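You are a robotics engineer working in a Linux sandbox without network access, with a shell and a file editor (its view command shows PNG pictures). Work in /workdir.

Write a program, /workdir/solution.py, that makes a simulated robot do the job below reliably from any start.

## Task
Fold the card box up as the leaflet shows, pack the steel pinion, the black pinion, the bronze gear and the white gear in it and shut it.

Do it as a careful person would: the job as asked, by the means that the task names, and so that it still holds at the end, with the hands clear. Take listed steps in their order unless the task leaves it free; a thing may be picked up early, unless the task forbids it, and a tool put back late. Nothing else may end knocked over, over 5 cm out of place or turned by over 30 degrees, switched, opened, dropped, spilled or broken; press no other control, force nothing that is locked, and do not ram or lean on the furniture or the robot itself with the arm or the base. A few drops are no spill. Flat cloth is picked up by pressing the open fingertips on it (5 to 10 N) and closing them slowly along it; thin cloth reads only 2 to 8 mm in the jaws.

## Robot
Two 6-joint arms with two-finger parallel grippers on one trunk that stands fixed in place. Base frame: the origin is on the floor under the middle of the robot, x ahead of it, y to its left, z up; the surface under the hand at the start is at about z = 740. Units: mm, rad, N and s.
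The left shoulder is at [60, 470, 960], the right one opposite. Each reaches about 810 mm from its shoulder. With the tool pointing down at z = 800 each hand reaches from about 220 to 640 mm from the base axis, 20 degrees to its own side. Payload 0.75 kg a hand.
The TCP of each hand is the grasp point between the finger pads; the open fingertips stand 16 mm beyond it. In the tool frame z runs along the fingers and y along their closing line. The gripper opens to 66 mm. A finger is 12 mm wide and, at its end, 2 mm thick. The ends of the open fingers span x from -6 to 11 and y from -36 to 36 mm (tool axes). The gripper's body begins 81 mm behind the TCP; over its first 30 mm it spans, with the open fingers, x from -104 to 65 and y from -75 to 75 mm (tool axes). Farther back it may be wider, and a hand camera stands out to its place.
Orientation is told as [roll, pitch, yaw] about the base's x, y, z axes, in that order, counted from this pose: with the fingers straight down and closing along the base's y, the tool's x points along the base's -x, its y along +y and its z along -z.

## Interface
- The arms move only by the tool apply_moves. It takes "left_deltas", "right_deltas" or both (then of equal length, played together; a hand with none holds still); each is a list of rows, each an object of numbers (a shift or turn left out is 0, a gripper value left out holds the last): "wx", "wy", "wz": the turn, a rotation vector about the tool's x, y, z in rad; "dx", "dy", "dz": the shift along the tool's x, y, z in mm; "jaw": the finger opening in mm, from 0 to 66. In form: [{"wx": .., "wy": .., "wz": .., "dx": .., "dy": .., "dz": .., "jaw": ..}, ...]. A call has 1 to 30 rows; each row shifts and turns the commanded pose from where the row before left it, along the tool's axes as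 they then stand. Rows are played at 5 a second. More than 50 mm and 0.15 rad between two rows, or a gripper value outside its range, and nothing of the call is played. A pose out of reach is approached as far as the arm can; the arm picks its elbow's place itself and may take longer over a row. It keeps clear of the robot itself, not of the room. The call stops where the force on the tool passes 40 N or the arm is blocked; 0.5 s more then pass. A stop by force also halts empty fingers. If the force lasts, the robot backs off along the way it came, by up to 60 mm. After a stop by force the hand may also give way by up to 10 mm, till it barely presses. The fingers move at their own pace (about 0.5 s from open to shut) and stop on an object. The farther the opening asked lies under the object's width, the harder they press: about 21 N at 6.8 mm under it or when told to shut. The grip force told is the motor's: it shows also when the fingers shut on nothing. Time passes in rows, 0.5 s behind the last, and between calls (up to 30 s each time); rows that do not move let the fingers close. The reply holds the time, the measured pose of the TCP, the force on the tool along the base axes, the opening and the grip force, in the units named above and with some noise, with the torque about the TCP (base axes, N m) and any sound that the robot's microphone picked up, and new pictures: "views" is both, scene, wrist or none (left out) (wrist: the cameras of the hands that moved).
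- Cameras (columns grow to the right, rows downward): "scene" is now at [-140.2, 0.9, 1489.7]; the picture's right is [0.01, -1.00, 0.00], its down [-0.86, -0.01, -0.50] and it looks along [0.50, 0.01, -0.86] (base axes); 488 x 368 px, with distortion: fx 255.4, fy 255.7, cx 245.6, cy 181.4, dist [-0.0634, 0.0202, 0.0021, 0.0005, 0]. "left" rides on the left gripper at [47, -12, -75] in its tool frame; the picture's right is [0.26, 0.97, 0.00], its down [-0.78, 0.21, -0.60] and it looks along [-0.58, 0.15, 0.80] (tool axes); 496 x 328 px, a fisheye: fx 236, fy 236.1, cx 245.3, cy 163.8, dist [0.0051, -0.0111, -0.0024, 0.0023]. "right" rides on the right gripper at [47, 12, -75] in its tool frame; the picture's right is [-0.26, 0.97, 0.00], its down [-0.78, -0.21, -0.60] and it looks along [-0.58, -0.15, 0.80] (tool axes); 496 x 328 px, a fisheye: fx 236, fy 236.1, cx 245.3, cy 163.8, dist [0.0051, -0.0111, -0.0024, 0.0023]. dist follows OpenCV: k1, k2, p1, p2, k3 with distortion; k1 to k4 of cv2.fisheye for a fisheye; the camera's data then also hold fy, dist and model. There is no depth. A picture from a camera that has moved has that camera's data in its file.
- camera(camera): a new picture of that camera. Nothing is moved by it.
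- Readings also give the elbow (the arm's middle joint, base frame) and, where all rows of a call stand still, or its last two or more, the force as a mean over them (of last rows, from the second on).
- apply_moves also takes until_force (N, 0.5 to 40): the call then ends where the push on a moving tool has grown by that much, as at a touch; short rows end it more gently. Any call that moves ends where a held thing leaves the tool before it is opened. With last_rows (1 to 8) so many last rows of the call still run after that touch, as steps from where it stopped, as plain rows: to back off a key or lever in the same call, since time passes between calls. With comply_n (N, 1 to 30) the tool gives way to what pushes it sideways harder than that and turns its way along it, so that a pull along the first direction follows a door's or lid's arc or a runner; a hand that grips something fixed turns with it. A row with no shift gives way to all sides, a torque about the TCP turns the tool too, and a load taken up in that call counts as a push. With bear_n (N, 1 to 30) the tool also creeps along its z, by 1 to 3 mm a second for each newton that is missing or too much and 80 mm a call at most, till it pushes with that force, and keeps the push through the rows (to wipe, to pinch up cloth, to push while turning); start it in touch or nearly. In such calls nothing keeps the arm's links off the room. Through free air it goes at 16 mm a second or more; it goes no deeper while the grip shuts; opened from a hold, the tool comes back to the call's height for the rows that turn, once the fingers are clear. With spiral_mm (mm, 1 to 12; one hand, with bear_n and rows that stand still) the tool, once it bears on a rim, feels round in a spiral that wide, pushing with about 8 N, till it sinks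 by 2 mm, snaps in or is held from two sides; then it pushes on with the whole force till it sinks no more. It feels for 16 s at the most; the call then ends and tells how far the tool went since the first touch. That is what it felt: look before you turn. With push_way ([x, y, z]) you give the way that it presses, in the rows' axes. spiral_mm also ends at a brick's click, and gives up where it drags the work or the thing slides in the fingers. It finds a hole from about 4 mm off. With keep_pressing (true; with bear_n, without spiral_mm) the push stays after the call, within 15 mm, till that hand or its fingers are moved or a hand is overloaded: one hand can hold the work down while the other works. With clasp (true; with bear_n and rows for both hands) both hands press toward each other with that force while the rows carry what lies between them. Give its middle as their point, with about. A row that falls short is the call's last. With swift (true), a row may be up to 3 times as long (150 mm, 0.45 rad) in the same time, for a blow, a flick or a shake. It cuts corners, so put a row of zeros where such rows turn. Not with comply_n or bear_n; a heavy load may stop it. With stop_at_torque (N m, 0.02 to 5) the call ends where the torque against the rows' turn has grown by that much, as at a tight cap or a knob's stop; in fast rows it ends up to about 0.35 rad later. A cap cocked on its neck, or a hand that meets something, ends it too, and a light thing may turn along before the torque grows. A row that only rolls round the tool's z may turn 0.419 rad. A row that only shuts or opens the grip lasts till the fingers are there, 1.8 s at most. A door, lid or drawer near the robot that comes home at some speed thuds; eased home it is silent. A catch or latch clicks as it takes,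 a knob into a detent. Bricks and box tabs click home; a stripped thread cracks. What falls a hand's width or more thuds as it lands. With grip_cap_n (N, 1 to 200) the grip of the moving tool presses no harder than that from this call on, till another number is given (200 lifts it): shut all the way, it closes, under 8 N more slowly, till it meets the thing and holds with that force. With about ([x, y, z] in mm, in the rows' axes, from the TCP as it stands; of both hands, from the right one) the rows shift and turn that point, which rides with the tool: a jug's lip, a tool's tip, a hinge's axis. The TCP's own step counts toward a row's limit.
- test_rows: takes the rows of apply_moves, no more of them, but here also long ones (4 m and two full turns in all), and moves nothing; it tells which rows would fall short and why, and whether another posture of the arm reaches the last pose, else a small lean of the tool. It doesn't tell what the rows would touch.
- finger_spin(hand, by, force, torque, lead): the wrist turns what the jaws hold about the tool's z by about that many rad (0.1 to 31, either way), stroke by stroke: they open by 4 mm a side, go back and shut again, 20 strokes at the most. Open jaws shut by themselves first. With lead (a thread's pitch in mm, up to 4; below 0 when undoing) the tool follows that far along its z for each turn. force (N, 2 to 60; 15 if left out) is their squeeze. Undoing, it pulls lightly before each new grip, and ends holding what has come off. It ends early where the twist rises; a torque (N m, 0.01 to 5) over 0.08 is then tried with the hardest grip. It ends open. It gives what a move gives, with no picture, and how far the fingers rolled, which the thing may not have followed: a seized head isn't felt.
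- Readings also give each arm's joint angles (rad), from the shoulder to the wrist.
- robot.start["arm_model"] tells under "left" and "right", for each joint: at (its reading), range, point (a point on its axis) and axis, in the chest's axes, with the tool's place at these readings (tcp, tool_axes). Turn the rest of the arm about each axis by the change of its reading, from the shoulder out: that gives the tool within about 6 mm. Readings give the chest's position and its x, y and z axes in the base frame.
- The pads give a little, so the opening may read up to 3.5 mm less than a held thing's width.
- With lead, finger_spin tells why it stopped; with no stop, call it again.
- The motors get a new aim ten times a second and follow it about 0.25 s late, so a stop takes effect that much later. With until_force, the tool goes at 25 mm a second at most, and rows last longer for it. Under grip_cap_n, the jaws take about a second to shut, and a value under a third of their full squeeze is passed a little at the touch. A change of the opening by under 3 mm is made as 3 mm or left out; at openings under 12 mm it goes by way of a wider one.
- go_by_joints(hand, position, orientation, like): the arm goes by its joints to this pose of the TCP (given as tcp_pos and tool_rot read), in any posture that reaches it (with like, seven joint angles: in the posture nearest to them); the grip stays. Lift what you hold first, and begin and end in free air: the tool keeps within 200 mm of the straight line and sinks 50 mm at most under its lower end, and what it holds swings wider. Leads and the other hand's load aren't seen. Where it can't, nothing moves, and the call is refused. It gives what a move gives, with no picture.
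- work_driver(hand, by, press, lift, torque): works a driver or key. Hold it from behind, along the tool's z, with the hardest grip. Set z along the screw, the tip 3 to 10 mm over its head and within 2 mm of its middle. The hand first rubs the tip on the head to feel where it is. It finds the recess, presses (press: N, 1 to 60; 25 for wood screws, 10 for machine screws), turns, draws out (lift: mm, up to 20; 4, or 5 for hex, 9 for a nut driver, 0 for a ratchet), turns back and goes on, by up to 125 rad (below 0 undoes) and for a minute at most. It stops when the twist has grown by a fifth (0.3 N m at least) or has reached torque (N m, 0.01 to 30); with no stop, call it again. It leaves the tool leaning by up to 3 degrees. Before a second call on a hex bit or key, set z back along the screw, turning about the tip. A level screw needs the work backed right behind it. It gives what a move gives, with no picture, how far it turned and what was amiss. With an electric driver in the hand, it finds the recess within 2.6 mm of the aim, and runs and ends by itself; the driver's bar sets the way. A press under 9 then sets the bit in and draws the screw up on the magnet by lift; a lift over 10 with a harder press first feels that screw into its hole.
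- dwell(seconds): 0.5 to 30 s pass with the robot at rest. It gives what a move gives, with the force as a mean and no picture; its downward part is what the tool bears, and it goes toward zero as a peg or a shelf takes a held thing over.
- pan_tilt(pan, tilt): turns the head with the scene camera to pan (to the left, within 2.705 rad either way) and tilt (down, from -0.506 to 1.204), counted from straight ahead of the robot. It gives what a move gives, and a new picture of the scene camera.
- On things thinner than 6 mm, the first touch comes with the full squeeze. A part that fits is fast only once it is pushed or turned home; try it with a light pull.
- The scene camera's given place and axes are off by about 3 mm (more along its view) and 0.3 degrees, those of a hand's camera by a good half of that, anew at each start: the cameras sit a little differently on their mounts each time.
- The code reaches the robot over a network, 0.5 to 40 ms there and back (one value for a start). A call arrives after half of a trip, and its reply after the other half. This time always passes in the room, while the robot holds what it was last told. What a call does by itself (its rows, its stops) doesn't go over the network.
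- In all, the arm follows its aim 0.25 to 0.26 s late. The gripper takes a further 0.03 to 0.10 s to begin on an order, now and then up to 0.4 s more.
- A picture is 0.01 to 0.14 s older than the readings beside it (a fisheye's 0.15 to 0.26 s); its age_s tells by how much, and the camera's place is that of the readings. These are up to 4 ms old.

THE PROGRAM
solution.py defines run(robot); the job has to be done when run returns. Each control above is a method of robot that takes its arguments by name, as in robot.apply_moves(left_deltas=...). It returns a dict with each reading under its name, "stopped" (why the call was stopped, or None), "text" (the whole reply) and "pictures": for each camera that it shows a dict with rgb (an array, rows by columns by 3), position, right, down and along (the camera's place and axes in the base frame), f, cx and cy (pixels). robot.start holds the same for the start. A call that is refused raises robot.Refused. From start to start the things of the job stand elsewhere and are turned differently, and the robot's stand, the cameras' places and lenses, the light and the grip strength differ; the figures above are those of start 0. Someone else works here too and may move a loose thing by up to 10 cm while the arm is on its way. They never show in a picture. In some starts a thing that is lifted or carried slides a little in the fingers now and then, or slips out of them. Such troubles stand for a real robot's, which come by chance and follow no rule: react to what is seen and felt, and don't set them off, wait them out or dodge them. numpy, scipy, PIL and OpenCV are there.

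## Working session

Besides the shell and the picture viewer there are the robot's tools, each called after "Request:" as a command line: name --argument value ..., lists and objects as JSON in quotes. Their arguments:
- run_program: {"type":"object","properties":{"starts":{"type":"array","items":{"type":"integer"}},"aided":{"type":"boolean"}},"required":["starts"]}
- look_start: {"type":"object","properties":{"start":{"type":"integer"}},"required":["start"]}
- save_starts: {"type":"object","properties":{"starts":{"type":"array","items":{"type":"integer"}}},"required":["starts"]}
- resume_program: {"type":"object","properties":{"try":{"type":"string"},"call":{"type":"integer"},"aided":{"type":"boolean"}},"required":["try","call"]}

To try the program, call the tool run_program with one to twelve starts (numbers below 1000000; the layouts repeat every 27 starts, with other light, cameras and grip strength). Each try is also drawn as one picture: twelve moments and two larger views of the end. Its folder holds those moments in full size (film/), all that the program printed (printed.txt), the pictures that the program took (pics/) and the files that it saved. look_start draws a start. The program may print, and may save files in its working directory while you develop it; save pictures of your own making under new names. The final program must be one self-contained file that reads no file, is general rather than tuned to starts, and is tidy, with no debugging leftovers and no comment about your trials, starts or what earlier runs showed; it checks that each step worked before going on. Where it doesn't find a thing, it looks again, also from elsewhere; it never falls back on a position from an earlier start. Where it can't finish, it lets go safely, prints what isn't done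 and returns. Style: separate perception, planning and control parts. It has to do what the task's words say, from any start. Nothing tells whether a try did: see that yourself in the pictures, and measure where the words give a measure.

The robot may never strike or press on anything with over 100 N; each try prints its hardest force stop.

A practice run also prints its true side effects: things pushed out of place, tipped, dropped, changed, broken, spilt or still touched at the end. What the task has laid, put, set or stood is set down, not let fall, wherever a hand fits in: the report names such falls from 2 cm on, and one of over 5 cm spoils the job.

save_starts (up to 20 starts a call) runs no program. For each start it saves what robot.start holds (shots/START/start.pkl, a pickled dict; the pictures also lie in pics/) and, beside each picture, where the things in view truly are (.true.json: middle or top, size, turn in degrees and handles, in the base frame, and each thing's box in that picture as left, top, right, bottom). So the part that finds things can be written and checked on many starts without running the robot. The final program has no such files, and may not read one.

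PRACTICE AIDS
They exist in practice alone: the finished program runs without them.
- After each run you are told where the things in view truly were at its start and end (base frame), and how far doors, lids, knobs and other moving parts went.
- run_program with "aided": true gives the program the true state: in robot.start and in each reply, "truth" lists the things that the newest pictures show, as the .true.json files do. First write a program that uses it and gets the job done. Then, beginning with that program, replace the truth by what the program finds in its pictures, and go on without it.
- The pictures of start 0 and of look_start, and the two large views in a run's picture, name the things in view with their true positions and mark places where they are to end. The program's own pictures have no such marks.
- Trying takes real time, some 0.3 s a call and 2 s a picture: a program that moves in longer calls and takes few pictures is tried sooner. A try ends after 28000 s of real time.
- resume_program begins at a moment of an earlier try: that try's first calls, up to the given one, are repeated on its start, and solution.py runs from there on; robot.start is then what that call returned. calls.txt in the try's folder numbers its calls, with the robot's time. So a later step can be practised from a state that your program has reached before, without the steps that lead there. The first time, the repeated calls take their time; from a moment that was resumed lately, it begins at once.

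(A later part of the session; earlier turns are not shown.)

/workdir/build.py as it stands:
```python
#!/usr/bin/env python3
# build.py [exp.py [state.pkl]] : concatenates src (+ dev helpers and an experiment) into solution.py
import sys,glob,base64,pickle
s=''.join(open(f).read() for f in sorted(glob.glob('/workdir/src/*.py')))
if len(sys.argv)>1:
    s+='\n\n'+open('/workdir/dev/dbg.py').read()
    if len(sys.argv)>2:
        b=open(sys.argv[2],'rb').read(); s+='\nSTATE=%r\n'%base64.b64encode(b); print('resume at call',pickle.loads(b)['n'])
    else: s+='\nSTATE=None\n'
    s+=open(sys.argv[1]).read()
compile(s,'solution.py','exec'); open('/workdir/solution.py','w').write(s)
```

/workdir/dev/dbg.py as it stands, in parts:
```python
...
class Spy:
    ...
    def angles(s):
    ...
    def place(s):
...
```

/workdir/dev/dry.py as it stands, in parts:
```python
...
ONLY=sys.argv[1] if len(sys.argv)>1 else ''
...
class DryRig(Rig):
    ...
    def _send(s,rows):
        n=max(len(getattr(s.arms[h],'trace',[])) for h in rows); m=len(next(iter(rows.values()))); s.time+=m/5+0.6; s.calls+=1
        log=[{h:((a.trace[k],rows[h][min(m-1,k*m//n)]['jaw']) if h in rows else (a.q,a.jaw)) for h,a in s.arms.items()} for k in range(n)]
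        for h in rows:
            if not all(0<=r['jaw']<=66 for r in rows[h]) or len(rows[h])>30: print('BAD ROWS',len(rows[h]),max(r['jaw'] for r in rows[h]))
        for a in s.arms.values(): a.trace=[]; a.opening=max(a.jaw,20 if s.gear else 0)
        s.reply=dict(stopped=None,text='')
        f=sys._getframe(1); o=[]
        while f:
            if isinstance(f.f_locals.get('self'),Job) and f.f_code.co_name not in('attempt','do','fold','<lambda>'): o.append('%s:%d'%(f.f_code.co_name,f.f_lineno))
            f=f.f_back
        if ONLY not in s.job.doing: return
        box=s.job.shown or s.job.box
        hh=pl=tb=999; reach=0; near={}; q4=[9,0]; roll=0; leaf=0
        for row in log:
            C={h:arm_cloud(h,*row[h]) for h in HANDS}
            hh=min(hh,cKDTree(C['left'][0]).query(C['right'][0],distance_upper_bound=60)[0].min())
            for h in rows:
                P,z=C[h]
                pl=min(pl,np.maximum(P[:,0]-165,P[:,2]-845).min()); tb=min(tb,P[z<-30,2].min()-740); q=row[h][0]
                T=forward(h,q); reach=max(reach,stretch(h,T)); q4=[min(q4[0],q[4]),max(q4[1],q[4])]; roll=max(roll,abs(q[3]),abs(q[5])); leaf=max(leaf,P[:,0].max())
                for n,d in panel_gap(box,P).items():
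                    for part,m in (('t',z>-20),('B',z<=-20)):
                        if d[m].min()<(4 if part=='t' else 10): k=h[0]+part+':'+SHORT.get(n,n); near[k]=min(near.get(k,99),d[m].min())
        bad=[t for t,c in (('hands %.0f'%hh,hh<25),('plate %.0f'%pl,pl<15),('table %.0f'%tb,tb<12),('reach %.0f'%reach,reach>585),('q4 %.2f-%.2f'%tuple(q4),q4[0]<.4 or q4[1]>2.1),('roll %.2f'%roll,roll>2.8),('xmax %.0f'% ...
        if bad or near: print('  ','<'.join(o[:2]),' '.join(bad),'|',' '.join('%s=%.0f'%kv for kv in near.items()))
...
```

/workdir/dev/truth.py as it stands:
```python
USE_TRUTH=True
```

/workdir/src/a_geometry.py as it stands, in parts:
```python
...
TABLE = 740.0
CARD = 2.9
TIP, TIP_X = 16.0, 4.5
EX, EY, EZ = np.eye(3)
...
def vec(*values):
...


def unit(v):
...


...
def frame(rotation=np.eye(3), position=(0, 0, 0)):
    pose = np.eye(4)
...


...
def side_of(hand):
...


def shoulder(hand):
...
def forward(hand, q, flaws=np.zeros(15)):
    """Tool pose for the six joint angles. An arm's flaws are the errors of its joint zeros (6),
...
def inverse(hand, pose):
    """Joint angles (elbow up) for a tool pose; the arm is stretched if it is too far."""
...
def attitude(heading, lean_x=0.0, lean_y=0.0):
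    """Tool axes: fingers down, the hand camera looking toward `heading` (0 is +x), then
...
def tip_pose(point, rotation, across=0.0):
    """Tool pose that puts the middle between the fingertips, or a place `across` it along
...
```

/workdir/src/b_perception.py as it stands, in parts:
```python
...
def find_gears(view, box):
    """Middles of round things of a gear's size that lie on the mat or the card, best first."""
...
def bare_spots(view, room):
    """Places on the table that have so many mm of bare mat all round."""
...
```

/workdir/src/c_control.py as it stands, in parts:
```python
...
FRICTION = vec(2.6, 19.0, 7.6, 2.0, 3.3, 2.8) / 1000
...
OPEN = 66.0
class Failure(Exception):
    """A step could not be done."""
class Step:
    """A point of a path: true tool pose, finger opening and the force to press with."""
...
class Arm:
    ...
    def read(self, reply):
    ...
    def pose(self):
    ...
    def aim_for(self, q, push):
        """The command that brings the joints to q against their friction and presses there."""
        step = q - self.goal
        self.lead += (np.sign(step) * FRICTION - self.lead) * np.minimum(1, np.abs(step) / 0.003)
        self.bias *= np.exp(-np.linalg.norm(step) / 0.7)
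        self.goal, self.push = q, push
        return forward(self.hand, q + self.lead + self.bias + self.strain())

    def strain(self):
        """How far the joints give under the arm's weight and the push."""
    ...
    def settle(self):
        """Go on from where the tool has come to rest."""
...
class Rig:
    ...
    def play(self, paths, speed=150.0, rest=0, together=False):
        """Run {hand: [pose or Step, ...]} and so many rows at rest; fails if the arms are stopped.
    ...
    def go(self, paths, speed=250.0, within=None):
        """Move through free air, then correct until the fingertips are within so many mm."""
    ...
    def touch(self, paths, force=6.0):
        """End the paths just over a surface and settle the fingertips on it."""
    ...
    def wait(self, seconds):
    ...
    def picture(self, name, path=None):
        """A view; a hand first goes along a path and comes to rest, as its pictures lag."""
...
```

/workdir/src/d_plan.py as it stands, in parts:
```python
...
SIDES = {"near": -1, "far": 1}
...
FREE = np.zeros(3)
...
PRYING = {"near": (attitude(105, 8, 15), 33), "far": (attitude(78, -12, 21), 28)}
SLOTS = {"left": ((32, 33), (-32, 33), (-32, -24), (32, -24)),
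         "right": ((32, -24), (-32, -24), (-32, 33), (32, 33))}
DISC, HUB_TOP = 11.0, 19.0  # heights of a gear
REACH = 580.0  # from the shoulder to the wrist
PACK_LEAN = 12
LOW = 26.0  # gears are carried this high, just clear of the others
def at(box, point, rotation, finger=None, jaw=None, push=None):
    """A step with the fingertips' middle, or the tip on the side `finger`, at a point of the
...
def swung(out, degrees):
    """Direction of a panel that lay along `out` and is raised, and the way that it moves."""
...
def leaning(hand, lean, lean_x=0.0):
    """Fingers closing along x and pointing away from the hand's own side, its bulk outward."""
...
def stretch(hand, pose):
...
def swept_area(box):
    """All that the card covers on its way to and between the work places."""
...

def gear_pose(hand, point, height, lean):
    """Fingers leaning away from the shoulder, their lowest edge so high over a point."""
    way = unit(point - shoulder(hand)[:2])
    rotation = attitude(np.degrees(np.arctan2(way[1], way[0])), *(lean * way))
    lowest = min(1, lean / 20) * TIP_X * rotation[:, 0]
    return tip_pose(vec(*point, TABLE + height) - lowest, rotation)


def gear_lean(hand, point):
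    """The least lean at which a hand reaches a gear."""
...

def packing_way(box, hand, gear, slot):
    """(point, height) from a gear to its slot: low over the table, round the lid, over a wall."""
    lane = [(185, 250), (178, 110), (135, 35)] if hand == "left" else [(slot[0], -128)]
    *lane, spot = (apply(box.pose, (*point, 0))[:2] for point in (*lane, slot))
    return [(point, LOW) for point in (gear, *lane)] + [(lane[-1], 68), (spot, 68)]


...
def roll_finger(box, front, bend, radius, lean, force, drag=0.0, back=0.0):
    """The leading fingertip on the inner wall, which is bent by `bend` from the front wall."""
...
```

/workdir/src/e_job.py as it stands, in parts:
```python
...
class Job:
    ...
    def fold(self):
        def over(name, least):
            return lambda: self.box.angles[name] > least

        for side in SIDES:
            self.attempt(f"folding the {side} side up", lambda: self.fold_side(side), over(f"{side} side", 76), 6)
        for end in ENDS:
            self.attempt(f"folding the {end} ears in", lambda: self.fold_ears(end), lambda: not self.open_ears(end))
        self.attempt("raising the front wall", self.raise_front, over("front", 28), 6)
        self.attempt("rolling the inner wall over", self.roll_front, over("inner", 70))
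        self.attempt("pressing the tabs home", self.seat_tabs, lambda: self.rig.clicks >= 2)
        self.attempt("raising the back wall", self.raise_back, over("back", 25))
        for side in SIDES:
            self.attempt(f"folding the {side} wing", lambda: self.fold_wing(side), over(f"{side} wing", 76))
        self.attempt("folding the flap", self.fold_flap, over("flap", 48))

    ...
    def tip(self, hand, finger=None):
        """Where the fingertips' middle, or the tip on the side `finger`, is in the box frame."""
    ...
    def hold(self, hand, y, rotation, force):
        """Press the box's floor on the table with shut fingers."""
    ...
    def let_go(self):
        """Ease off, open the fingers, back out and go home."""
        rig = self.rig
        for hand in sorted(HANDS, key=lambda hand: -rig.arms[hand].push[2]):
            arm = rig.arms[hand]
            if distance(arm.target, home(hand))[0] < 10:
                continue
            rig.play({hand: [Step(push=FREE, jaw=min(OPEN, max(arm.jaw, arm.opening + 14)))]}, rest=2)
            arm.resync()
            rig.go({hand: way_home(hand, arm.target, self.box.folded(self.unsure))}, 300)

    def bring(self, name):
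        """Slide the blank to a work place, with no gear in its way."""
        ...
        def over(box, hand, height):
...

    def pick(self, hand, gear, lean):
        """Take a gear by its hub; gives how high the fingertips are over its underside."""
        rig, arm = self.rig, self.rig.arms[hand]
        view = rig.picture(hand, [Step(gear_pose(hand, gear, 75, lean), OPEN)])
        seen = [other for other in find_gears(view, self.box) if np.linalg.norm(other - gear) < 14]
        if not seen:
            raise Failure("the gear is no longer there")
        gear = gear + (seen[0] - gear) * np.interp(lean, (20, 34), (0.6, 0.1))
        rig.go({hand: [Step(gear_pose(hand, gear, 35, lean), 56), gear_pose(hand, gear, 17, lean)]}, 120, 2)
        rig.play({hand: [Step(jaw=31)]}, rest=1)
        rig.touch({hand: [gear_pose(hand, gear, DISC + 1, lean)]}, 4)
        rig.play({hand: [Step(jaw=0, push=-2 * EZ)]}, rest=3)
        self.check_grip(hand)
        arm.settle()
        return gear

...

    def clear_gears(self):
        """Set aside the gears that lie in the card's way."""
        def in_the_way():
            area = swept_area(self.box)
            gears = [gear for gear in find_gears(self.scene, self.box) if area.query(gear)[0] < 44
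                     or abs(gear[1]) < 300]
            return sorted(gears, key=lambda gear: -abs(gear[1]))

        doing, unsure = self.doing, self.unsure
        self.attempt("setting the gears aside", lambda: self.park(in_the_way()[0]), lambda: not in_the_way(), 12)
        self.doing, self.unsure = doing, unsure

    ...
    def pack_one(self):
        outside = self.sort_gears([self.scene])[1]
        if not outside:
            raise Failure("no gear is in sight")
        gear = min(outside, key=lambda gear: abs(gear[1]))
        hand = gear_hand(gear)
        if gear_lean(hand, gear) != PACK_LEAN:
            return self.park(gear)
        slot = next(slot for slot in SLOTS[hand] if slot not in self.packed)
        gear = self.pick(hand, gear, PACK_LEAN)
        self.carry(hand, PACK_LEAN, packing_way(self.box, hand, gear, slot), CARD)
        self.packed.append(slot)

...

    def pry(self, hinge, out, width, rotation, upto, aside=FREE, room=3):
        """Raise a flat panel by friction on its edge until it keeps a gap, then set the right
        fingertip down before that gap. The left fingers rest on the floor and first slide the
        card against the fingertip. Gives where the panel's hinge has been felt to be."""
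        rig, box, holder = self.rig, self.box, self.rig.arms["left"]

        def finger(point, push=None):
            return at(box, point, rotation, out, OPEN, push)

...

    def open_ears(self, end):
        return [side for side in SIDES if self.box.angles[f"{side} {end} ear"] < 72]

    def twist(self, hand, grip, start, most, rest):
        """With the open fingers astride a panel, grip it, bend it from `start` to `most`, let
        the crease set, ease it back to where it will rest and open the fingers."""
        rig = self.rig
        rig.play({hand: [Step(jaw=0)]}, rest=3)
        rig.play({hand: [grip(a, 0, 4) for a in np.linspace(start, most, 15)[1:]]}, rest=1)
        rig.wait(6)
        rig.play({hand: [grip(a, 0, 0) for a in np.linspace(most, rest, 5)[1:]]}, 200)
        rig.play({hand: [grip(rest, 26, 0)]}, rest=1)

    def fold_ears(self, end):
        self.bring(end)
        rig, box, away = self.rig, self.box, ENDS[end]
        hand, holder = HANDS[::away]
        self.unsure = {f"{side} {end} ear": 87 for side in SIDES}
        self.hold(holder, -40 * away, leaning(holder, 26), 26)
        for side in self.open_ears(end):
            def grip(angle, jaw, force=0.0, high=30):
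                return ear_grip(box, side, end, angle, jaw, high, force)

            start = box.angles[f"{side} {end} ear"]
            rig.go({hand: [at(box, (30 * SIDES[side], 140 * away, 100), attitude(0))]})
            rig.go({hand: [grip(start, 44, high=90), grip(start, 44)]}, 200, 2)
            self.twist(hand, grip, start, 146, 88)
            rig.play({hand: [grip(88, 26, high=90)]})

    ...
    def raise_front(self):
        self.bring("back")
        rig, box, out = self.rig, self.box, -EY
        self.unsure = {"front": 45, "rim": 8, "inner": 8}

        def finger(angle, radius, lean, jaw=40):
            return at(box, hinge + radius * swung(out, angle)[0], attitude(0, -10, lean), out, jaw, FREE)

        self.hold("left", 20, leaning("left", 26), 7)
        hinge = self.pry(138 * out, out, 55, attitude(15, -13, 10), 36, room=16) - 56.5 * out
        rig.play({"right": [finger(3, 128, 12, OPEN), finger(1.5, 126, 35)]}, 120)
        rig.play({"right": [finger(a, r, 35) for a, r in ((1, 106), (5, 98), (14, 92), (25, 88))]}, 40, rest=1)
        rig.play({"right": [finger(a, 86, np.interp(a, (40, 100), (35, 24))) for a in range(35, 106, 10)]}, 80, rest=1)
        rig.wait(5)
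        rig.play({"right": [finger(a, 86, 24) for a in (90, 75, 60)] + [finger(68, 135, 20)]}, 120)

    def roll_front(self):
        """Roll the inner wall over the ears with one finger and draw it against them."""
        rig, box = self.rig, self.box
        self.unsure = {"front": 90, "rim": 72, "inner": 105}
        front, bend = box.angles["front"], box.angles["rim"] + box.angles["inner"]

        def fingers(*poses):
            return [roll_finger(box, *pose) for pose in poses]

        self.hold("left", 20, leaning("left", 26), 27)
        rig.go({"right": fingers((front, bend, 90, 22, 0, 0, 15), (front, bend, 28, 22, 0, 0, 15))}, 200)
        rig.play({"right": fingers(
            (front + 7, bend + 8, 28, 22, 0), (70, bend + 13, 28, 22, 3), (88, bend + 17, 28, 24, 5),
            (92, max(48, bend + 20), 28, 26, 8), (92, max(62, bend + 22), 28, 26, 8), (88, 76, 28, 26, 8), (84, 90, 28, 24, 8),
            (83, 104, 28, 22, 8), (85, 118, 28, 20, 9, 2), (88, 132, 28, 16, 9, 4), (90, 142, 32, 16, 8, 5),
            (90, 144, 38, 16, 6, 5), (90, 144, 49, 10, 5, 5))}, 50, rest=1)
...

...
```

```bash
cd /workdir && cat dev/e5.py dev/e8.py dev/e9.py dev/e13.py
```

```text
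def script(F):
    rig=F.rig
    box=F.box
    def fingers(front, bend, radius, lean, force, drag=0, back=0.0):
        wall = box.folded({"front": front, "rim": min(90,bend *0.58), "inner": bend-min(90,bend *0.58)}).panel_frames()["inner"]
        point = apply(wall, (0, -141.4 - radius, -back))
        return at(box, point, attitude(0, -5, lean), EY, OPEN, force * wall[:3, 2] - drag*wall[:3,1])
    r=28
    rig.go({"right": [fingers(45, 15, 90, 22, 0, 0,15), fingers(45, 15, r, 22, 0, 0,15)], 'left':[Step(push=-27*EZ)]})
    for poses in (((52, 23, r, 22, 0), (70, 28, r, 22, 3), (88, 32, r, 24, 5), (92, 48, r, 26, 8), (92, 62, r, 26, 8),
                   (88, 76, r, 26, 8), (84, 90, r, 24, 8), (83, 104, r, 22, 8), (85, 118, r, 20, 9,2), (88, 132, r, 16, 9,4)),
                  ((90, 142, r+4, 16, 8,5), (90, 144, 38, 16, 6,5),(90, 144, 49, 10, 5,5))):
        rig.play({"right": [fingers(*pose) for pose in poses]}, 50, rest=1)
        F.note("rolled", "right", EY)
    F.mark('low')
    rig.arms['right'].resync()
    y,z=F.tip('right',EY)[1:]
    for dy,f,up in ((4,12,2),(8,20,4),(12,26,4),(17,28,4),(22,28,4),(24,28,0)):
        rig.play({'right':[at(box,(0,y-dy,z),attitude(0,-5,max(-3,8-dy)),EY,OPEN,-f*EY+up*EZ)],'left':[Step(push=box.pose[:3,:3]@(min(f-8,15)*EY-27*EZ))]},50,rest=1); F.note('push',"right", EY)
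    F.mark('pushed')
    rig.play({"right": [fingers(90,180,44,-3,0),fingers(90,160,44,5,0),fingers(90,140,44,16,0)],'left':[Step(push=-20*EZ)]}, 30, rest=1); F.note('back','right',EY)
    rig.play({"right": [at(box,(0,-30,70),attitude(0,-5,20),EY,OPEN),at(box,(0,-50,120),attitude(0,-5,20),EY,OPEN)]})
    F.look(); F.mark('rolled')
def script(F):
    rig=F.rig; box=F.box
    r=attitude(-90,-5,-8)
    rig.go({'right':[at(box,(0,-90,110),attitude(0,-5,5)),at(box,(0,-78,100),r,jaw=20),at(box,(0,-78,66),r)]},within=2); F.note('over','right')
    rig.touch({'right':[at(box,(0,-78,60),r)]},6); F.note('touch','right')
    for f in (12,18,24,30):
        rig.play({'right':[Step(push=-f*EZ)]},40,rest=2); F.look(); F.note('press %d'%f,'right')
    F.release('right',50); rig.wait(5); F.look(); F.note('released')
    F.release('left',90); rig.wait(5); F.look(); F.note('free'); F.mark('seated')
def script(F):
    rig=F.rig; box=F.box
    r=attitude(0,-5,0); l=attitude(0,-10,-35)
    rig.go({'left':[at(box,(0,100,120),attitude(45,-5,-26)),at(box,(0,350,90),l,EY,OPEN)],
            'right':[at(box,(0,-78,110),attitude(-45,-5,0),jaw=40),at(box,(0,-78,90),r)]})
    rig.go({'right':[at(box,(0,-78,30),r)],'left':[at(box,(0,345,10),l,EY,OPEN)]},within=2); F.note('ready','right')
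    rig.play({'right':[Step(jaw=0)]},rest=3); F.look(); F.note('grip','right')
    T=rig.arms['right'].target; p=apply(box.pose,(0,-83,0)); 
    def tilt(a):
        R=turn(box.pose[:3,0]*np.radians(a)); return frame(R,p-R@p)@T
    rig.play({'right':[tilt(5),tilt(10)]},50,rest=2); rig.picture('scene'); rig.picture('left'); F.note('tilt','right')
    if not DRY: print(rig.robot.truth['card box lid flap'])
    rig.play({'left':[at(box,(0,305,10),l,EY,OPEN)]},80,rest=1)
    rig.play({'right':[tilt(5),Step(tilt(0),push=-15*EZ)]},50,rest=1); rig.picture('scene'); F.note('under','left',EY)
    def carry(b,lid,jaw=OPEN):
        edge=apply(box.folded({'back':b,'lid':lid}).panel_frames()['flap'],(0,330,0))
        rot=attitude(0,-10,-np.interp(b+lid,(55,110),(35,25)))
        return at(box,edge+32*unit(rot[:,2] if b+lid<60 else -swung(EY,b+lid)[0]),rot,EY,np.interp(b,(40,70),(OPEN,28)))
    for bs in ((6,10,15,22,30),(40,50,60),(70,80,90)):
        rig.play({'left':[carry(b,min(.7*b,18)) for b in bs]},120,rest=1); rig.picture('scene'); F.note('raise','left',EY)
    rig.play({'left':[carry(90,22)]},120,rest=1); rig.wait(6); rig.picture('scene'); F.note('held','left',EY)
    rig.play({'left':[carry(b,l) for b,l in ((80,18),(65,12),(52,8))]},120,rest=1)
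    F.release('left',70); rig.wait(3); F.look(); F.note('up'); F.mark('up')
HIDE={n for n in PANELS if 'side' in n or 'ear' in n or n in('front','rim','inner')}
G=[]
def flap(F,upto=110):
    rig=F.rig; box=F.box; a0=box.angles
    def grip(phi,jaw,d=24):
        b=box.folded({'flap':phi,'back':a0['back']-np.interp(phi,(40,upto),(0,9)),'lid':a0['lid']-np.interp(phi,(40,upto),(0,7))}); P=b.panel_frames()['flap']
        lam=np.radians(np.interp(phi,(20,upto),(0,25)))
        z=-P[:3,:3]@(EY*np.cos(lam)-EX*np.sin(lam)); y=P[:3,2]*-1
        st=at(box,apply(P,(0,287.4+d,1.45)),np.array([np.cross(y,z),y,z]).T,jaw=jaw)
        if DRY: G.append((phi,round(min(v.min() for k,v in panel_gap(b,apply(st.pose,hand_cloud(4))).items() if k!='flap'))))
        return st
    p0=a0['flap']
    rig.go({'left':[grip(p0+15,50,85),grip(p0,50)]},within=3); F.note('near')
    rig.play({'left':[Step(jaw=0)]},rest=3); rig.picture('scene'); F.note('grip','left')
    for b0,b1 in ((p0,50),(50,upto)):
        rig.play({'left':[grip(a,0) for a in np.linspace(b0,b1,7)[1:]]},150,rest=1); rig.picture('scene'); F.note('twist','left')
    rig.wait(6)
    rig.play({'left':[grip(a,0) for a in np.linspace(upto,64,5)[1:]]},200)
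    rig.play({'left':[grip(64,30),grip(64,30),grip(64,30,85)]},150)
    rig.go({'left':[at(box,(0,300,230),attitude(0,-5,-30)),at(box,(0,330,170),attitude(0,-5,-40))]})
    F.look({'flap':65}); F.note('flap'); F.mark('flap')

def behind(box,b,l,s,jaw,gap=0,lean=42,push=FREE):
    L=box.folded({'back':b,'lid':l}).panel_frames()['lid']
    return at(box,apply(L,(0,134.6+s,-gap)),attitude(0,-5,-lean),-EY,jaw,push)
def crease(F):
    rig=F.rig; box=F.box; b0,l0=box.angles['back'],box.angles['lid']
    rig.go({'left':[behind(box,b0,l0,200,10,55,55),behind(box,b0,l0,115,10,35,55)]},within=4); F.look(); F.note('behind')
    for ps in (((b0,l0,115,10,0,55),(55,16,115,10,0,50),(68,24,115,10,0,45)),((72,42,115,10,0,40),)):
        rig.play({'left':[behind(box,*p) for p in ps]},120,rest=1); F.look({'back':ps[-1][0],'lid':ps[-1][1]}); F.note('push','left',-EY)
    rig.wait(5)
    rig.play({'left':[behind(box,60,32,115,10,0,45),behind(box,46,24,115,10,10,50),behind(box,46,24,115,10,70,50)]},150)
    h=leaning('right',26)
    rig.play({'right':[Step(push=FREE),at(box,(0,-20,80),h),at(box,(0,-130,100),attitude(-45,-5,35))]},150); rig.wait(1); F.look({'back':46,'lid':24}); F.note('creased'); F.mark('creased')
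def shut(F):
    rig=F.rig; box=F.box; b0,l0=box.angles['back'],box.angles['lid']
    stop=attitude(0,-5,45)
    rig.go({'right':[at(box,(0,-115,80),stop,EY,0),at(box,(0,-95,42),stop,EY,0),at(box,(0,-83,42),stop,EY,0)],'left':[behind(box,b0,l0,70,56,45,60),behind(box,b0,l0,40,56,12,60)]},within=2); F.look(); F.note('ready','left',-EY)
    def corner(l,s=45,r=40,push=FREE):
        P=box.folded({'back':90,'lid':l}).panel_frames()
        I=apply(P['lid'],(0,134.6+s,0)); O=apply(P['back'],(0,81.5+r,0)); c=I-O
        return at(box,I,attitude(0,-5,-np.degrees(np.arctan2(c[2],-c[1]))),-EY,np.linalg.norm(c),push)
    rig.play({'left':[behind(box,b,l0+(b-b0)*12/(90-b0),40+(b-b0)*4/(90-b0),56,0,60) for b in np.linspace(b0,88,5)]},70,rest=1); F.look({'back':90,'lid':l0+12}); F.note('up','left',-EY)
    for l in (max(l0+13,40),50,57,64):
        rig.play({'left':[corner(l,push=-8*EY)],'right':[Step(push=7*EY)]},40,rest=1); F.look({'lid':l}); F.note('lower','left',-EY)
    rig.play({'left':[Step(push=FREE)],'right':[Step(push=FREE),at(box,(0,-125,70),stop,EY,0)]},100); F.look(); F.note('unstop','left',-EY)
    F.mark('lowered')
    box=F.box
    def straddle(l,phi,gap=0,s=116,d=28):
        P=box.folded({'back':90,'lid':l,'flap':phi}).panel_frames()
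        I=apply(P['lid'],(0,134.6+s,-gap)); O=apply(P['flap'],(0,287.4+d,-gap)); c=I-O
        return at(box,I,attitude(0,-5,np.degrees(np.arctan2(c[2],c[1]))),EY,min(OPEN,np.linalg.norm(c)))
    rig.go({'right':[at(box,(0,-120,170),attitude(0,-5,10)),straddle(64,60,25),straddle(64,60,6)]},within=3); F.look(); F.note('over','right',EY)
    for ps in (((66,65),),((66,80),(67,95),(68,110)),((73,110),(77,108))):
        rig.play({'right':[straddle(*p) for p in ps]},40,rest=2); F.look({'lid':ps[-1][0],'flap':ps[-1][1]}); rig.picture('right'); F.note('tuck','right',EY)
    F.mark('tucked')
    top=lambda l,lean,jaw,push=FREE: at(box,apply(box.folded({'back':90,'lid':l}).panel_frames()['lid'],(0,134.6+116,0)),attitude(0,-5,lean),EY,jaw,push)
    rig.play({'right':[top(77,22,56),top(77,4,56),top(78,4,10),top(90,4,10,-15*EZ)]},40,rest=2); F.look({'lid':90,'flap':90}); F.note('pressed','right',EY)
    rig.wait(6)
    rig.go({'left':[frame(position=(0,60,50))@rig.arms['left'].target]}); F.release('right',80); F.look(); F.note('free'); rig.wait(20); F.look(); F.note('later'); F.mark('shut')

def script(F):
    rig=F.rig
    if DRY:
        F.look({**{n:90 for n in HIDE},'back':36,'lid':7,'flap':61,'near wing':85,'far wing':85},(372,14,0))
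        rig.go({'right':[at(F.box,(0,10,3),leaning('right',26),jaw=0)],'left':[at(F.box,(0,330,170),attitude(0,0,-40))]}); rig.log=[]
    crease(F); shut(F)
```

```bash
cd /workdir && nproc && free -g | head -2 && mkdir -p bak && cp -r src bak/src_057 && python3 - <<'EOF'
import re
def sub(path, old, new, n=1):
    s=open(path).read()
    assert s.count(old)>=1, (path, old[:60])
    assert n is None or s.count(old)==n, (path, old[:60], s.count(old))
    open(path,'w').write(s.replace(old,new))
C='src/c_control.py'; P='src/d_plan.py'; J='src/e_job.py'
sub(C,'''        step = q - self.goal
        self.lead += (np.sign(step) * FRICTION - self.lead) * np.minimum(1, np.abs(step) / 0.003)
        self.bias *= np.exp(-np.linalg.norm(step) / 0.7)
        self.goal, self.push = q, push
        return forward(self.hand, q + self.lead + self.bias + self.strain())
''','''        before = self.goal + self.strain()
        self.bias *= np.exp(-np.linalg.norm(q - self.goal) / 0.7)
        self.goal, self.push = q, push
        after = q + self.strain()
        share = np.minimum(1, np.abs(after - before) / 0.003)
        self.lead += (np.sign(after - before) * FRICTION - self.lead) * share
        return forward(self.hand, after + self.lead + self.bias)
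''')
s=open(P).read()
a=s.index('def gear_pose('); b=s.index('def packing_way(')
s=s[:a]+'''def gear_attitude(hand, point, lean):
    """Fingers leaning away from the shoulder, toward a point."""
    way = unit(point - shoulder(hand)[:2])
    return attitude(np.degrees(np.arctan2(way[1], way[0])), *(lean * way))


def lean_of(rotation):
    return np.degrees(np.arccos(-rotation[2, 2]))


def gear_pose(point, height, rotation):
    """The fingertips' lowest edge so high over a point of the table."""
    lowest = min(1, lean_of(rotation) / 20) * TIP_X * rotation[:, 0]
    return tip_pose(vec(*point, TABLE + height) - lowest, rotation)


def reaches(hand, point, rotation):
    """Whether a hand gets to a gear, and above it, with neither elbow nor wrist straight."""
    poses = [gear_pose(point, height, rotation) for height in (DISC, 85)]
    limit = REACH - 10 + max(0, lean_of(rotation) - 30)
    return all(stretch(hand, pose) < limit and inverse(hand, pose)[4] > 0.2 for pose in poses)


def picking_attitude(hand, gear):
    """The least lean at which a hand reaches a gear."""
    for lean in range(PACK_LEAN, 51, 2):
        if reaches(hand, gear, gear_attitude(hand, gear, lean)):
            return gear_attitude(hand, gear, lean)
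    raise Failure("a gear is out of reach")


def gear_hand(point):
    return "left" if point[1] > 0 else "right"


def parking_spot(hand, gear, rotation, spots, area):
    """Of the bare spots, one near the hand's far corner that the card never comes to."""
    s = side_of(hand)
    spots = spots[(spots[:, 0] < 565) & (spots[:, 1] * s > 300) & (spots[:, 1] * s < 500)]
    spots = spots[area.query(spots)[0] > 52]
    for spot in sorted(spots, key=lambda spot: np.linalg.norm(spot - (560, 490 * s))):
        if all(reaches(hand, point, rotation) for point in np.linspace(spot, gear, 7)[:-1]):
            return spot
    raise Failure("no room to set a gear aside")


'''+s[b:]
open(P,'w').write(s)

s=open(J).read()
a=s.index('    def pick('); b=s.index('    def clear_gears(')
s=s[:a]+'''    def pick(self, hand, gear, rotation):
        """Take a gear by its hub, the fingertips resting on its disc; gives where it was."""
        rig, arm = self.rig, self.rig.arms[hand]
        view = rig.picture(hand, [Step(gear_pose(gear, 75, rotation), OPEN)])
        seen = [other for other in find_gears(view, self.box) if np.linalg.norm(other - gear) < 14]
        if not seen:
            raise Failure("the gear is no longer there")
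        gear = gear + (seen[0] - gear) * np.interp(lean_of(rotation), (20, 34), (0.6, 0.1))
        rig.go({hand: [Step(gear_pose(gear, 35, rotation), 56), gear_pose(gear, 17, rotation)]}, 120, 2)
        rig.play({hand: [Step(jaw=31)]}, rest=1)
        rig.touch({hand: [gear_pose(gear, DISC + 1, rotation)]}, 4)
        rig.play({hand: [Step(jaw=0, push=-2 * EZ)]}, rest=3)
        self.check_grip(hand)
        arm.settle()
        return gear

    def check_grip(self, hand):
        if not 14 < self.rig.arms[hand].opening < 54:
            raise Failure("no gear is in the fingers")

    def carry(self, hand, rotation, way, floor=0.0):
        """Carry the gear through (point, height of its underside) and set it down at the end."""
        rig, spot = self.rig, way[-1][0]
        path = [Step(gear_pose(point, DISC + height, rotation), push=FREE) for point, height in way]
        rig.go({hand: path + [gear_pose(spot, DISC + floor + 7, rotation)]}, 150, 2)
        self.check_grip(hand)
        rig.touch({hand: [gear_pose(spot, DISC + floor + 1, rotation)]}, 5)
        rig.play({hand: [Step(jaw=rig.arms[hand].opening + 12, push=FREE)]}, rest=3)
        rig.go({hand: [gear_pose(spot, 85, rotation)]}, 150)

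    def park(self, gear):
        hand = gear_hand(gear)
        rotation = picking_attitude(hand, gear)
        spot = parking_spot(hand, gear, rotation, bare_spots(self.scene, 44), swept_area(self.box))
        gear = self.pick(hand, gear, rotation)
        self.carry(hand, rotation, [(gear, LOW), (spot, LOW)])

'''+s[b:]
open(J,'w').write(s)
sub(J,'''        if gear_lean(hand, gear) != PACK_LEAN:
            return self.park(gear)
        slot = next(slot for slot in SLOTS[hand] if slot not in self.packed)
        gear = self.pick(hand, gear, PACK_LEAN)
        self.carry(hand, PACK_LEAN, packing_way(self.box, hand, gear, slot), CARD)
''','''        rotation = gear_attitude(hand, self.box.place[:2], PACK_LEAN)
        if not reaches(hand, gear, rotation):
            return self.park(gear)
        slot = next(slot for slot in SLOTS[hand] if slot not in self.packed)
        gear = self.pick(hand, gear, rotation)
        self.carry(hand, rotation, packing_way(self.box, hand, gear, slot), CARD)
''')
sub(J,'''            rig.play({hand: [Step(push=FREE, jaw=min(OPEN, max(arm.jaw, arm.opening + 14)))]}, rest=2)
''','''            grips = arm.opening > arm.jaw + 1
            rig.play({hand: [Step(push=FREE, jaw=min(OPEN, arm.opening + 14) if grips else None)]}, rest=2)
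''')
sub(J,'''        rig.play({hand: [Step(jaw=0)]}, rest=3)
        rig.play({hand: [grip(a, 0, 4) for a in np.linspace(start, most, 15)[1:]]}, rest=1)
        rig.wait(6)
        rig.play({hand: [grip(a, 0, 0) for a in np.linspace(most, rest, 5)[1:]]}, 200)
        rig.play({hand: [grip(rest, 26, 0)]}, rest=1)
''','''        rig.play({hand: [Step(jaw=0)]}, rest=3)
        if rig.arms[hand].opening < 1:
            raise Failure("no card is in the fingers")
        try:
            rig.play({hand: [grip(a, 0, 4) for a in np.linspace(start, most, 15)[1:]]}, rest=1)
            rig.wait(6)
            rig.play({hand: [grip(a, 0, 0) for a in np.linspace(most, rest, 5)[1:]]}, 200)
        finally:
            rig.play({hand: [grip(rest, 26, 0)]}, rest=1)
''')
sub(J,'self.hold(holder, -40 * away, leaning(holder, 26), 26)','self.hold(holder, -22 * away, leaning(holder, 26), 26)')

s=open(J).read()
a=s.index('    def pry('); b=s.index('    def open_ears(')
s=s[:a]+'''    def set_down(self, foot, out, rotation, force):
        """Set the right hand's outer fingertip on the table, open, at a point of the box frame."""
        def finger(height):
            return at(self.box, foot + height * EZ, rotation, out, OPEN)

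        self.rig.go({"right": [finger(45), finger(15)]}, 200, 2)
        self.rig.touch({"right": [finger(5)]}, force)

    def pry(self, hinge, out, width, rotation, upto):
        """Raise a flat panel by friction on its edge until it keeps a gap. The left fingers
        rest on the floor and first slide the card against the right fingertip. Gives where
        the panel's hinge has been felt to be."""
        rig, box, holder = self.rig, self.box, self.rig.arms["left"]

        def finger(point, push=None):
            return at(box, point, rotation, out, OPEN, push)

        def on_edge(rise, down=0.0):
            angle = np.degrees(np.arcsin(rise / width))
            along, way = swung(out, angle)
            return finger(hinge + (width - 1.5) * along, min(angle / 5, 5) * way - 13 * along - down * EZ)

        self.set_down(hinge + (width + 6) * out, out, rotation, 10)
        way = box.pose[:3, :3] @ out
        rig.play({"left": [Step(frame(position=11 * way) @ holder.target, push=4 * way - 7 * EZ)]}, 30, rest=1)
        holder.settle()
        hinge = self.tip("right", out) - width * out
        rig.play({"right": [on_edge(0, 10)], "left": [Step(push=9 * way - 25 * EZ)]}, 50, rest=1)
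        for rise in (2, 5, 9, 13, *np.arange(15, width - 3, 2.0)):
            rig.play({"right": [on_edge(rise)]}, 20)
            reach = self.tip("right", out) - hinge
            if np.hypot(reach @ out, reach[2]) < width - 15:
                raise Failure("the finger slipped off the edge")
            if reach[2] > width * np.sin(np.radians(upto)):
                break
        rig.wait(6)
        top = self.tip("right", out)
        hinge = top - np.sqrt(width ** 2 - reach[2] ** 2) * out - reach[2] * EZ
        clear = hinge + (width + 6) * out + reach[2] * EZ
        rig.play({"right": [finger(top, FREE), finger(clear)], "left": [Step(push=-22 * EZ)]}, 60)
        holder.settle()
        return hinge

    def fold_side(self, side):
        """Pry a side wall up and sweep it far past upright, as the crease springs back."""
        self.bring(side)
        rig, box, out = self.rig, self.box, SIDES[side] * EX
        rotation, lean = PRYING[side]
        self.unsure = {f"{side} side": 85, f"{side} front ear": -10, f"{side} back ear": -10}

        def finger(angle, radius, push=FREE, jaw=OPEN):
            return at(box, hinge + radius * swung(out, angle)[0], rotation, out, jaw, push)

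        def pressing(angle, lift, thrust):
            along, way = swung(out, angle)
            return lift * way - thrust * along

        rig.go({"right": [at(box, 60 * out + (0, -130, 100), rotation)]})
        self.hold("left", 16, leaning("left", lean), 7)
        hinge = 81.5 * out - 12 * EY
        if box.angles[f"{side} side"] < 7:
            hinge = self.pry(hinge, out, 53.5, rotation, 18)
        hinge = hinge - 18 * EY
        self.set_down(hinge + 56.5 * out, out, rotation, 5)
        scoop = [finger(a, 52, pressing(a, min(a / 4, 5), 12)) for a in (0, 1, 2, 3, 5, 8, 12, 16, 20, 25, 30)]
        rig.play({"right": scoop, "left": [Step(push=6 * box.pose[:3, :3] @ out - 25 * EZ)]}, 40, rest=1)
        sweep = [finger(a - 2, np.interp(a, (30, 80), (52, 42)),
                        pressing(a, np.interp(a, (130, 148), (5, 16)), np.interp(a, (30, 70), (12, 0))),
                        np.interp(a, (50, 90), (OPEN, 26))) for a in (*range(40, 141, 10), 148)]
        rig.play({"right": sweep, "left": [Step(push=-25 * EZ)]}, 70, rest=1)
        rig.wait(10)
        back = [finger(a, 44, FREE, np.interp(a, (80, 125), (50, 26))) for a in (135, 120, 105, 90, 78)]
        rig.play({"right": back + [finger(82, 87, jaw=50)]})

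'''+s[b:]
open(J,'w').write(s)
sub(J,'''        hinge = self.pry(138 * out, out, 55, attitude(15, -13, 10), 36, room=16) - 56.5 * out
''','''        hinge, rotation = 81.5 * out, attitude(15, -13, 10)
        if sum(box.angles[name] for name in self.unsure) < 12:
            hinge = self.pry(138 * out, out, 55, rotation, 36) - 56.5 * out
        self.set_down(hinge + 127 * out, out, rotation, 5)
''')
sub(J,'''        front, bend = box.angles["front"], box.angles["rim"] + box.angles["inner"]

        def fingers(*poses):
            return [roll_finger(box, *pose) for pose in poses]

        self.hold("left", 20, leaning("left", 26), 27)
        rig.go({"right": fingers((front, bend, 90, 22, 0, 0, 15), (front, bend, 28, 22, 0, 0, 15))}, 200)
        rig.play({"right": fingers(
            (front + 7, bend + 8, 28, 22, 0), (70, bend + 13, 28, 22, 3), (88, bend + 17, 28, 24, 5),
            (92, max(48, bend + 20), 28, 26, 8), (92, max(62, bend + 22), 28, 26, 8), (88, 76, 28, 26, 8), (84, 90, 28, 24, 8),
''','''        front, bent = box.angles["front"] - 5, max(15, box.angles["rim"] + box.angles["inner"] - 10)

        def fingers(*poses):
            return [roll_finger(box, wall, max(bend, bent), *rest) for wall, bend, *rest in poses]

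        self.hold("left", 20, leaning("left", 26), 27)
        rig.go({"right": fingers((front, 0, 90, 22, 0, 0, 15), (front, 0, 28, 22, 0, 0, 15))}, 200)
        rig.play({"right": fingers(
            (front + 7, 23, 28, 22, 0), (70, 28, 28, 22, 3), (88, 32, 28, 24, 5),
            (92, 48, 28, 26, 8), (92, 62, 28, 26, 8), (88, 76, 28, 26, 8), (84, 90, 28, 24, 8),
''')
sub(J,'self.roll_front, over("inner", 70))','self.roll_front, over("front", 80))')
EOF
sed -i 's/J.attempt(.packing.,J.pack_one,None)/J.attempt("packing",J.pack_one,None)/' dev/dry.py; python3 dev/dry.py
```

```text
2
               total        used        free      shared  buff/cache   available
Mem:               3           0           3           0           0           3
folding the near side up t 69 calls 23
   drag:1104<bring:1091  | lt:Lid=2 rt:Fr=2
   drag:1112<bring:1091  | lt:Lid=2 rt:Fr=2
   drag:1113<bring:1091  | lt:Lid=2 rt:Fr=2
   hold:1069<fold_side:1255  | lt:floor=2
   hold:1070<fold_side:1255  | lt:floor=2
   pry:1221<fold_side:1258 hands 21 | lt:floor=2
   pry:1224<fold_side:1258 hands 20 | rt:nS=3 lt:floor=2
   pry:1226<fold_side:1258 hands 20 | rt:nS=3
   pry:1226<fold_side:1258 hands 21 | 
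   pry:1226<fold_side:1258 hands 21 | 
   pry:1226<fold_side:1258 hands 21 | 
   pry:1226<fold_side:1258 hands 21 | 
   pry:1226<fold_side:1258 hands 21 | 
   pry:1226<fold_side:1258 hands 22 | 
   pry:1236<fold_side:1258 hands 22 | lt:floor=2
   fold_side:1262 hands 25 | lt:floor=2 rt:nS=2
   fold_side:1266 hands 19 | lt:floor=2
   fold_side:1269 hands 18 | 
   let_go:1080  | lt:floor=2
folding the far side up t 163 calls 58
   drag:1104<bring:1091  | lt:Lid=2 rt:Fr=4 rt:Rim=2 rt:In=3
   drag:1112<bring:1091  | lt:Lid=2 rt:Rim=4 rt:In=2 lt:Bk=2 lt:floor=2
   drag:1113<bring:1091  | lt:floor=2 lt:Bk=3
   hold:1069<fold_side:1255  | lt:floor=2
   hold:1070<fold_side:1255  | lt:floor=2
   pry:1221<fold_side:1258  | lt:floor=2
   pry:1224<fold_side:1258  | rt:fS=3 lt:floor=2
   pry:1226<fold_side:1258  | rt:fS=3
   pry:1236<fold_side:1258  | lt:floor=2
   fold_side:1262  | lt:floor=2 rt:fS=2
   fold_side:1266 hands 21 | lt:floor=2
   fold_side:1269 hands 20 | 
   let_go:1080  | lt:floor=2
folding the front ears in t 258 calls 93
   drag:1104<bring:1091  | lt:Lid=2 rt:Fr=4 rt:Rim=2 rt:In=3
   drag:1112<bring:1091  | lt:Lid=2 rt:Fr=2 rt:Rim=2
   drag:1113<bring:1091  | lt:Lid=2 rt:Fr=2
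   hold:1069<fold_ears:1293  | lt:floor=2
   hold:1070<fold_ears:1293  | lt:floor=2
   twist:1278<fold_ears:1301  | rt:nF=0
FAILURE no card is in the fingers
   let_go:1080  | lt:floor=2
folding the back ears in t 315 calls 113
   drag:1104<bring:1091  | lt:Lid=2 rt:Fr=4 rt:Rim=2 rt:In=3
   drag:1112<bring:1091  | lt:Lid=2 rt:Fr=2 rt:Rim=3 rB:fF=0 rt:fF=2 rt:floor=2 lt:Fl=2
   drag:1113<bring:1091  | lt:Lid=4 lt:Fl=2 rt:floor=2 rB:fF=0
   hold:1067<fold_ears:1293  | rB:fF=3 rB:nF=3
   hold:1069<fold_ears:1293  | rt:floor=2 rB:fF=1 rB:nF=1
   hold:1070<fold_ears:1293  | rt:floor=2 rB:fF=1 rB:nF=1
   twist:1278<fold_ears:1301  | lt:nB=0
FAILURE no card is in the fingers
   let_go:1080  | rt:floor=2 rB:fF=1 rB:nF=1
raising the front wall t 373 calls 133
   hold:1067<raise_front:1314  | lB:fB=4 lB:nB=4
   hold:1069<raise_front:1314  | lt:floor=2 lB:fB=1 lB:nB=1
   hold:1070<raise_front:1314  | lt:floor=2 lB:fB=1 lB:nB=1
   set_down:1203<pry:1219  | rt:In=2
   pry:1221<raise_front:1317  | lt:floor=2 lB:fB=3 lB:nB=3
   pry:1224<raise_front:1317  | rt:In=2 lt:floor=2 lB:fB=7 lB:nB=7
   pry:1226<raise_front:1317  | rt:In=2
   pry:1236<raise_front:1317  | lt:floor=2 lB:fB=7 lB:nB=7
   raise_front:1320  | rt:In=2
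   raise_front:1321 hands 20 | 
   let_go:1080  | lt:floor=2 lB:fB=7 lB:nB=7
rolling the inner wall over t 437 calls 166
   hold:1067<roll_front:1334  | lB:fB=4 lB:nB=4
   hold:1069<roll_front:1334  | lt:floor=2 lB:fB=1 lB:nB=1
   hold:1070<roll_front:1334  | lt:floor=2 lB:fB=1 lB:nB=1
   roll_front:1335  | rt:In=4 rB:In=5
   roll_front:1336 hands 25 | rt:In=0 rB:In=0 rt:Fr=0 rt:Rim=0 rB:Rim=0 rB:Fr=2
   roll_front:1346 hands 19 | rt:Fr=0 rB:Fr=4 rt:Rim=0 rB:Rim=2 rt:In=0 rB:In=0 lt:floor=2 lB:fB=1 lB:nB=1
   roll_front:1346 hands 16 | rt:Fr=0 rt:Rim=0 rB:Rim=7 rt:In=0 rB:In=0 lt:floor=2 lB:fB=1 lB:nB=1
   roll_front:1346 hands 15 | rt:Fr=1 rt:Rim=0 rt:In=0 rB:In=0 lt:floor=2 lB:fB=1 lB:nB=1
   roll_front:1346 hands 20 | rt:Rim=3 rt:In=0 rB:In=0 lt:floor=2 lB:fB=1 lB:nB=1
   roll_front:1346  | rt:In=1 rB:In=0 lt:floor=2 lB:fB=1 lB:nB=1
   roll_front:1346  | rt:In=2 rB:In=0 lt:floor=2 lB:fB=1 lB:nB=1
   roll_front:1347  | rt:In=2 rB:In=0 lt:floor=2 lB:fB=1 lB:nB=1 rB:Rim=0 rt:Rim=0 rB:Fr=2 rt:Fr=0
   roll_front:1349  | rt:Fr=1 rt:Rim=2 rt:In=0 rB:In=0
   let_go:1080  | lt:floor=2 lB:fB=1 lB:nB=1
pressing the tabs home t 479 calls 183
   seat_tabs:1355  | rt:Rim=2 rt:In=2
   seat_tabs:1357  | rt:Rim=2 rt:In=2
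   seat_tabs:1357  | rt:Rim=2 rt:In=2
   seat_tabs:1357  | rt:Rim=2 rt:In=2
   seat_tabs:1357  | rt:Rim=2 rt:In=2
   let_go:1080  | rt:Rim=2 rt:In=3
raising the back wall t 497 calls 191
   raise_back:1366  | rt:Fr=0 rt:Rim=0 rt:In=0 rB:fF=10
   raise_back:1378  | rt:In=0 rt:Fr=0 rt:Rim=0 rt:fF=2 rB:fF=10
   raise_back:1380  | rt:Fr=0 rt:Rim=0 rt:In=0 rB:fF=10
   raise_back:1382  | rt:Fr=0 rt:Rim=0 rt:In=0 rB:fF=10
   let_go:1080  | rt:Fr=0 rt:Rim=0 rt:In=0 rB:fF=10
folding the near wing t 539 calls 205
   hold:1069<fold_wing:1393  | rt:floor=2
   hold:1070<fold_wing:1393  | rt:floor=2
   twist:1278<fold_wing:1395  | lt:nW=0 lB:nW=9
FAILURE no card is in the fingers
   let_go:1080  | rt:floor=2
folding the far wing t 571 calls 216
   hold:1069<fold_wing:1393  | rt:floor=2
   hold:1070<fold_wing:1393  | rt:floor=2
   twist:1278<fold_wing:1395  | lt:fW=0 lB:fW=9
FAILURE no card is in the fingers
   let_go:1080  | rt:floor=2
folding the flap t 595 calls 225
   hold:1069<fold_flap:1402  | rt:floor=2
   hold:1070<fold_flap:1402  | rt:floor=2
   twist:1278<fold_flap:1404  | lt:Fl=0
FAILURE no card is in the fingers
   let_go:1080  | rt:floor=2
packing t 618 calls 234
   carry:1145<pack_one:1192  | lB:fB=5
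packing t 641 calls 245
   carry:1145<pack_one:1192  | rB:Rim=10 rB:In=9
packing t 664 calls 256
   carry:1145<pack_one:1192  | lB:nS=9
packing t 688 calls 267
   pick:1121<pack_one:1191 xmax 624 | 
   pick:1126<pack_one:1191 xmax 624 | 
   pick:1127<pack_one:1191 xmax 624 | 
   pick:1128<pack_one:1191 xmax 624 | 
   pick:1129<pack_one:1191 xmax 624 | 
   carry:1142<pack_one:1192 xmax 624 | 
   carry:1145<pack_one:1192  | rB:Rim=10 rB:In=9 rB:nS=9
shutting the lid t 711 calls 278
   shut:1421<close:964 table 9 | lB:Lid=0 lB:Fl=1 rt:Fr=0 rt:Rim=4
   shut:1423<close:964  | lt:Lid=0 lB:Lid=0 lB:Fl=0 lB:fW=0
   shut:1426<close:964  | lt:Lid=0 lB:Lid=0 lB:Fl=0 lB:fW=0 rt:Fr=0 rt:Rim=4 lB:Bk=9
   shut:1426<close:964  | lB:Bk=10 lB:Lid=0 lB:Fl=0 lB:fW=0 rt:Fr=0 rt:Rim=4
   shut:1426<close:964  | lB:Lid=0 lB:Fl=0 lB:fW=0 rt:Fr=0 rt:Rim=4
   shut:1426<close:964  | lB:Lid=0 lB:Fl=0 lB:fW=0 rt:Fr=0 rt:Rim=4
   shut:1427<close:964  | lB:Lid=0 lB:Fl=0 lB:fW=0 rt:Fr=0 rt:Rim=4
   shut:1433<close:964  | rt:Rim=0 rt:In=2 rt:Fr=3
   shut:1436<close:964  | lB:Lid=0 lB:Fl=0 lB:fW=0
   let_go:1080<close:964  | rt:Lid=0
t 760 calls 296
```

```bash
cd /workdir && python3 - <<'EOF'
s=open('dev/dry.py').read()
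s=s.replace("""        if ONLY not in s.job.doing: return""","""        if o and o[0].startswith('twist'):
            for h in rows: s.arms[h].opening=max(s.arms[h].opening,2.5)
        if ONLY not in s.job.doing: return""")
open('dev/dry.py','w').write(s)
s=open('src/e_job.py').read()
s=s.replace('self.hold(holder, -22 * away,','self.hold(holder, -12 * away,').replace('self.hold("left", 20, leaning("left", 26), 7)','self.hold("left", 14, leaning("left", 26), 7)')
open('src/e_job.py','w').write(s)
EOF
python3 dev/dry.py "ears" | grep -v "t [0-9]* calls"; python3 dev/dry.py "front wall" | grep -v "t [0-9]* calls"
```

```text
   drag:1104<bring:1091  | lt:Lid=2 rt:Fr=4 rt:Rim=2 rt:In=3
   drag:1112<bring:1091  | lt:Lid=2 rt:Fr=2 rt:Rim=2
   drag:1113<bring:1091  | lt:Lid=2 rt:Fr=2
   hold:1069<fold_ears:1293  | lt:floor=2
   hold:1070<fold_ears:1293  | lt:floor=2
   twist:1278<fold_ears:1301  | rt:nF=0
   twist:1282<fold_ears:1301 hands 1 | rt:nF=0
   twist:1284<fold_ears:1301 hands 8 | 
   twist:1286<fold_ears:1301 hands 13 | 
   twist:1278<fold_ears:1301  | rt:fF=0
   twist:1282<fold_ears:1301 hands 11 | rt:fF=0
   twist:1284<fold_ears:1301 hands 11 | 
   twist:1286<fold_ears:1301 hands 14 | 
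   let_go:1080  | lt:floor=2
   drag:1104<bring:1091  | lt:Lid=2 rt:Fr=4 rt:Rim=2 rt:In=3
   drag:1112<bring:1091  | lt:Lid=2 rt:Fr=2 rt:Rim=3 rB:fF=0 rt:fF=2 rt:floor=2 lt:Fl=2
   drag:1113<bring:1091  | lt:Lid=4 lt:Fl=2 rt:floor=2 rB:fF=0
   hold:1067<fold_ears:1293  | rB:fF=9 rB:nF=9
   hold:1069<fold_ears:1293  | rt:floor=2 rB:fF=4 rB:nF=4
   hold:1070<fold_ears:1293  | rt:floor=2 rB:fF=4 rB:nF=4
   twist:1278<fold_ears:1301  | lt:nB=0
   twist:1282<fold_ears:1301 hands 1 | lt:nB=0
   twist:1284<fold_ears:1301 hands 8 | 
   twist:1286<fold_ears:1301 hands 13 | 
   twist:1278<fold_ears:1301  | lt:fB=0
   twist:1282<fold_ears:1301 hands 11 | lt:fB=0
   twist:1284<fold_ears:1301 hands 11 | 
   twist:1286<fold_ears:1301 hands 14 | 
   let_go:1080  | rt:floor=2 rB:fF=4 rB:nF=4
   hold:1067<raise_front:1314  | lB:fB=7 lB:nB=7
   hold:1069<raise_front:1314  | lt:floor=2 lB:fB=3 lB:nB=3
   hold:1070<raise_front:1314  | lt:floor=2 lB:fB=3 lB:nB=3
   set_down:1203<pry:1219  | rt:In=2
   pry:1221<raise_front:1317  | lt:floor=2 lB:fB=8 lB:nB=8
   pry:1224<raise_front:1317  | rt:In=2 lt:floor=2
   pry:1226<raise_front:1317  | rt:In=2
   pry:1236<raise_front:1317  | lt:floor=2
   raise_front:1320  | rt:In=2
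   raise_front:1321 hands 14 | 
   let_go:1080  | lt:floor=2
```

```bash
cd /workdir && python3 - <<'EOF'
s=open('src/e_job.py').read()
s=s.replace('self.hold(holder, -12 * away,','self.hold(holder, -38 * away,').replace('self.hold("left", 14, leaning("left", 26), 7)','self.hold("left", 20, leaning("left", 26), 7)')
open('src/e_job.py','w').write(s)
EOF
python3 dev/dry.py "ears" | grep "hands\|hold"; ./build.py dev/truth.py
```

```text
   hold:1069<fold_ears:1293  | lt:floor=2
   hold:1070<fold_ears:1293  | lt:floor=2
   twist:1282<fold_ears:1301 hands 23 | rt:nF=0
   twist:1284<fold_ears:1301 hands 23 | 
   hold:1067<fold_ears:1293  | rB:fF=4 rB:nF=4
   hold:1069<fold_ears:1293  | rt:floor=2 rB:fF=3 rB:nF=3
   hold:1070<fold_ears:1293  | rt:floor=2 rB:fF=3 rB:nF=3
   twist:1282<fold_ears:1301 hands 23 | lt:nB=0
   twist:1284<fold_ears:1301 hands 23 | 
```

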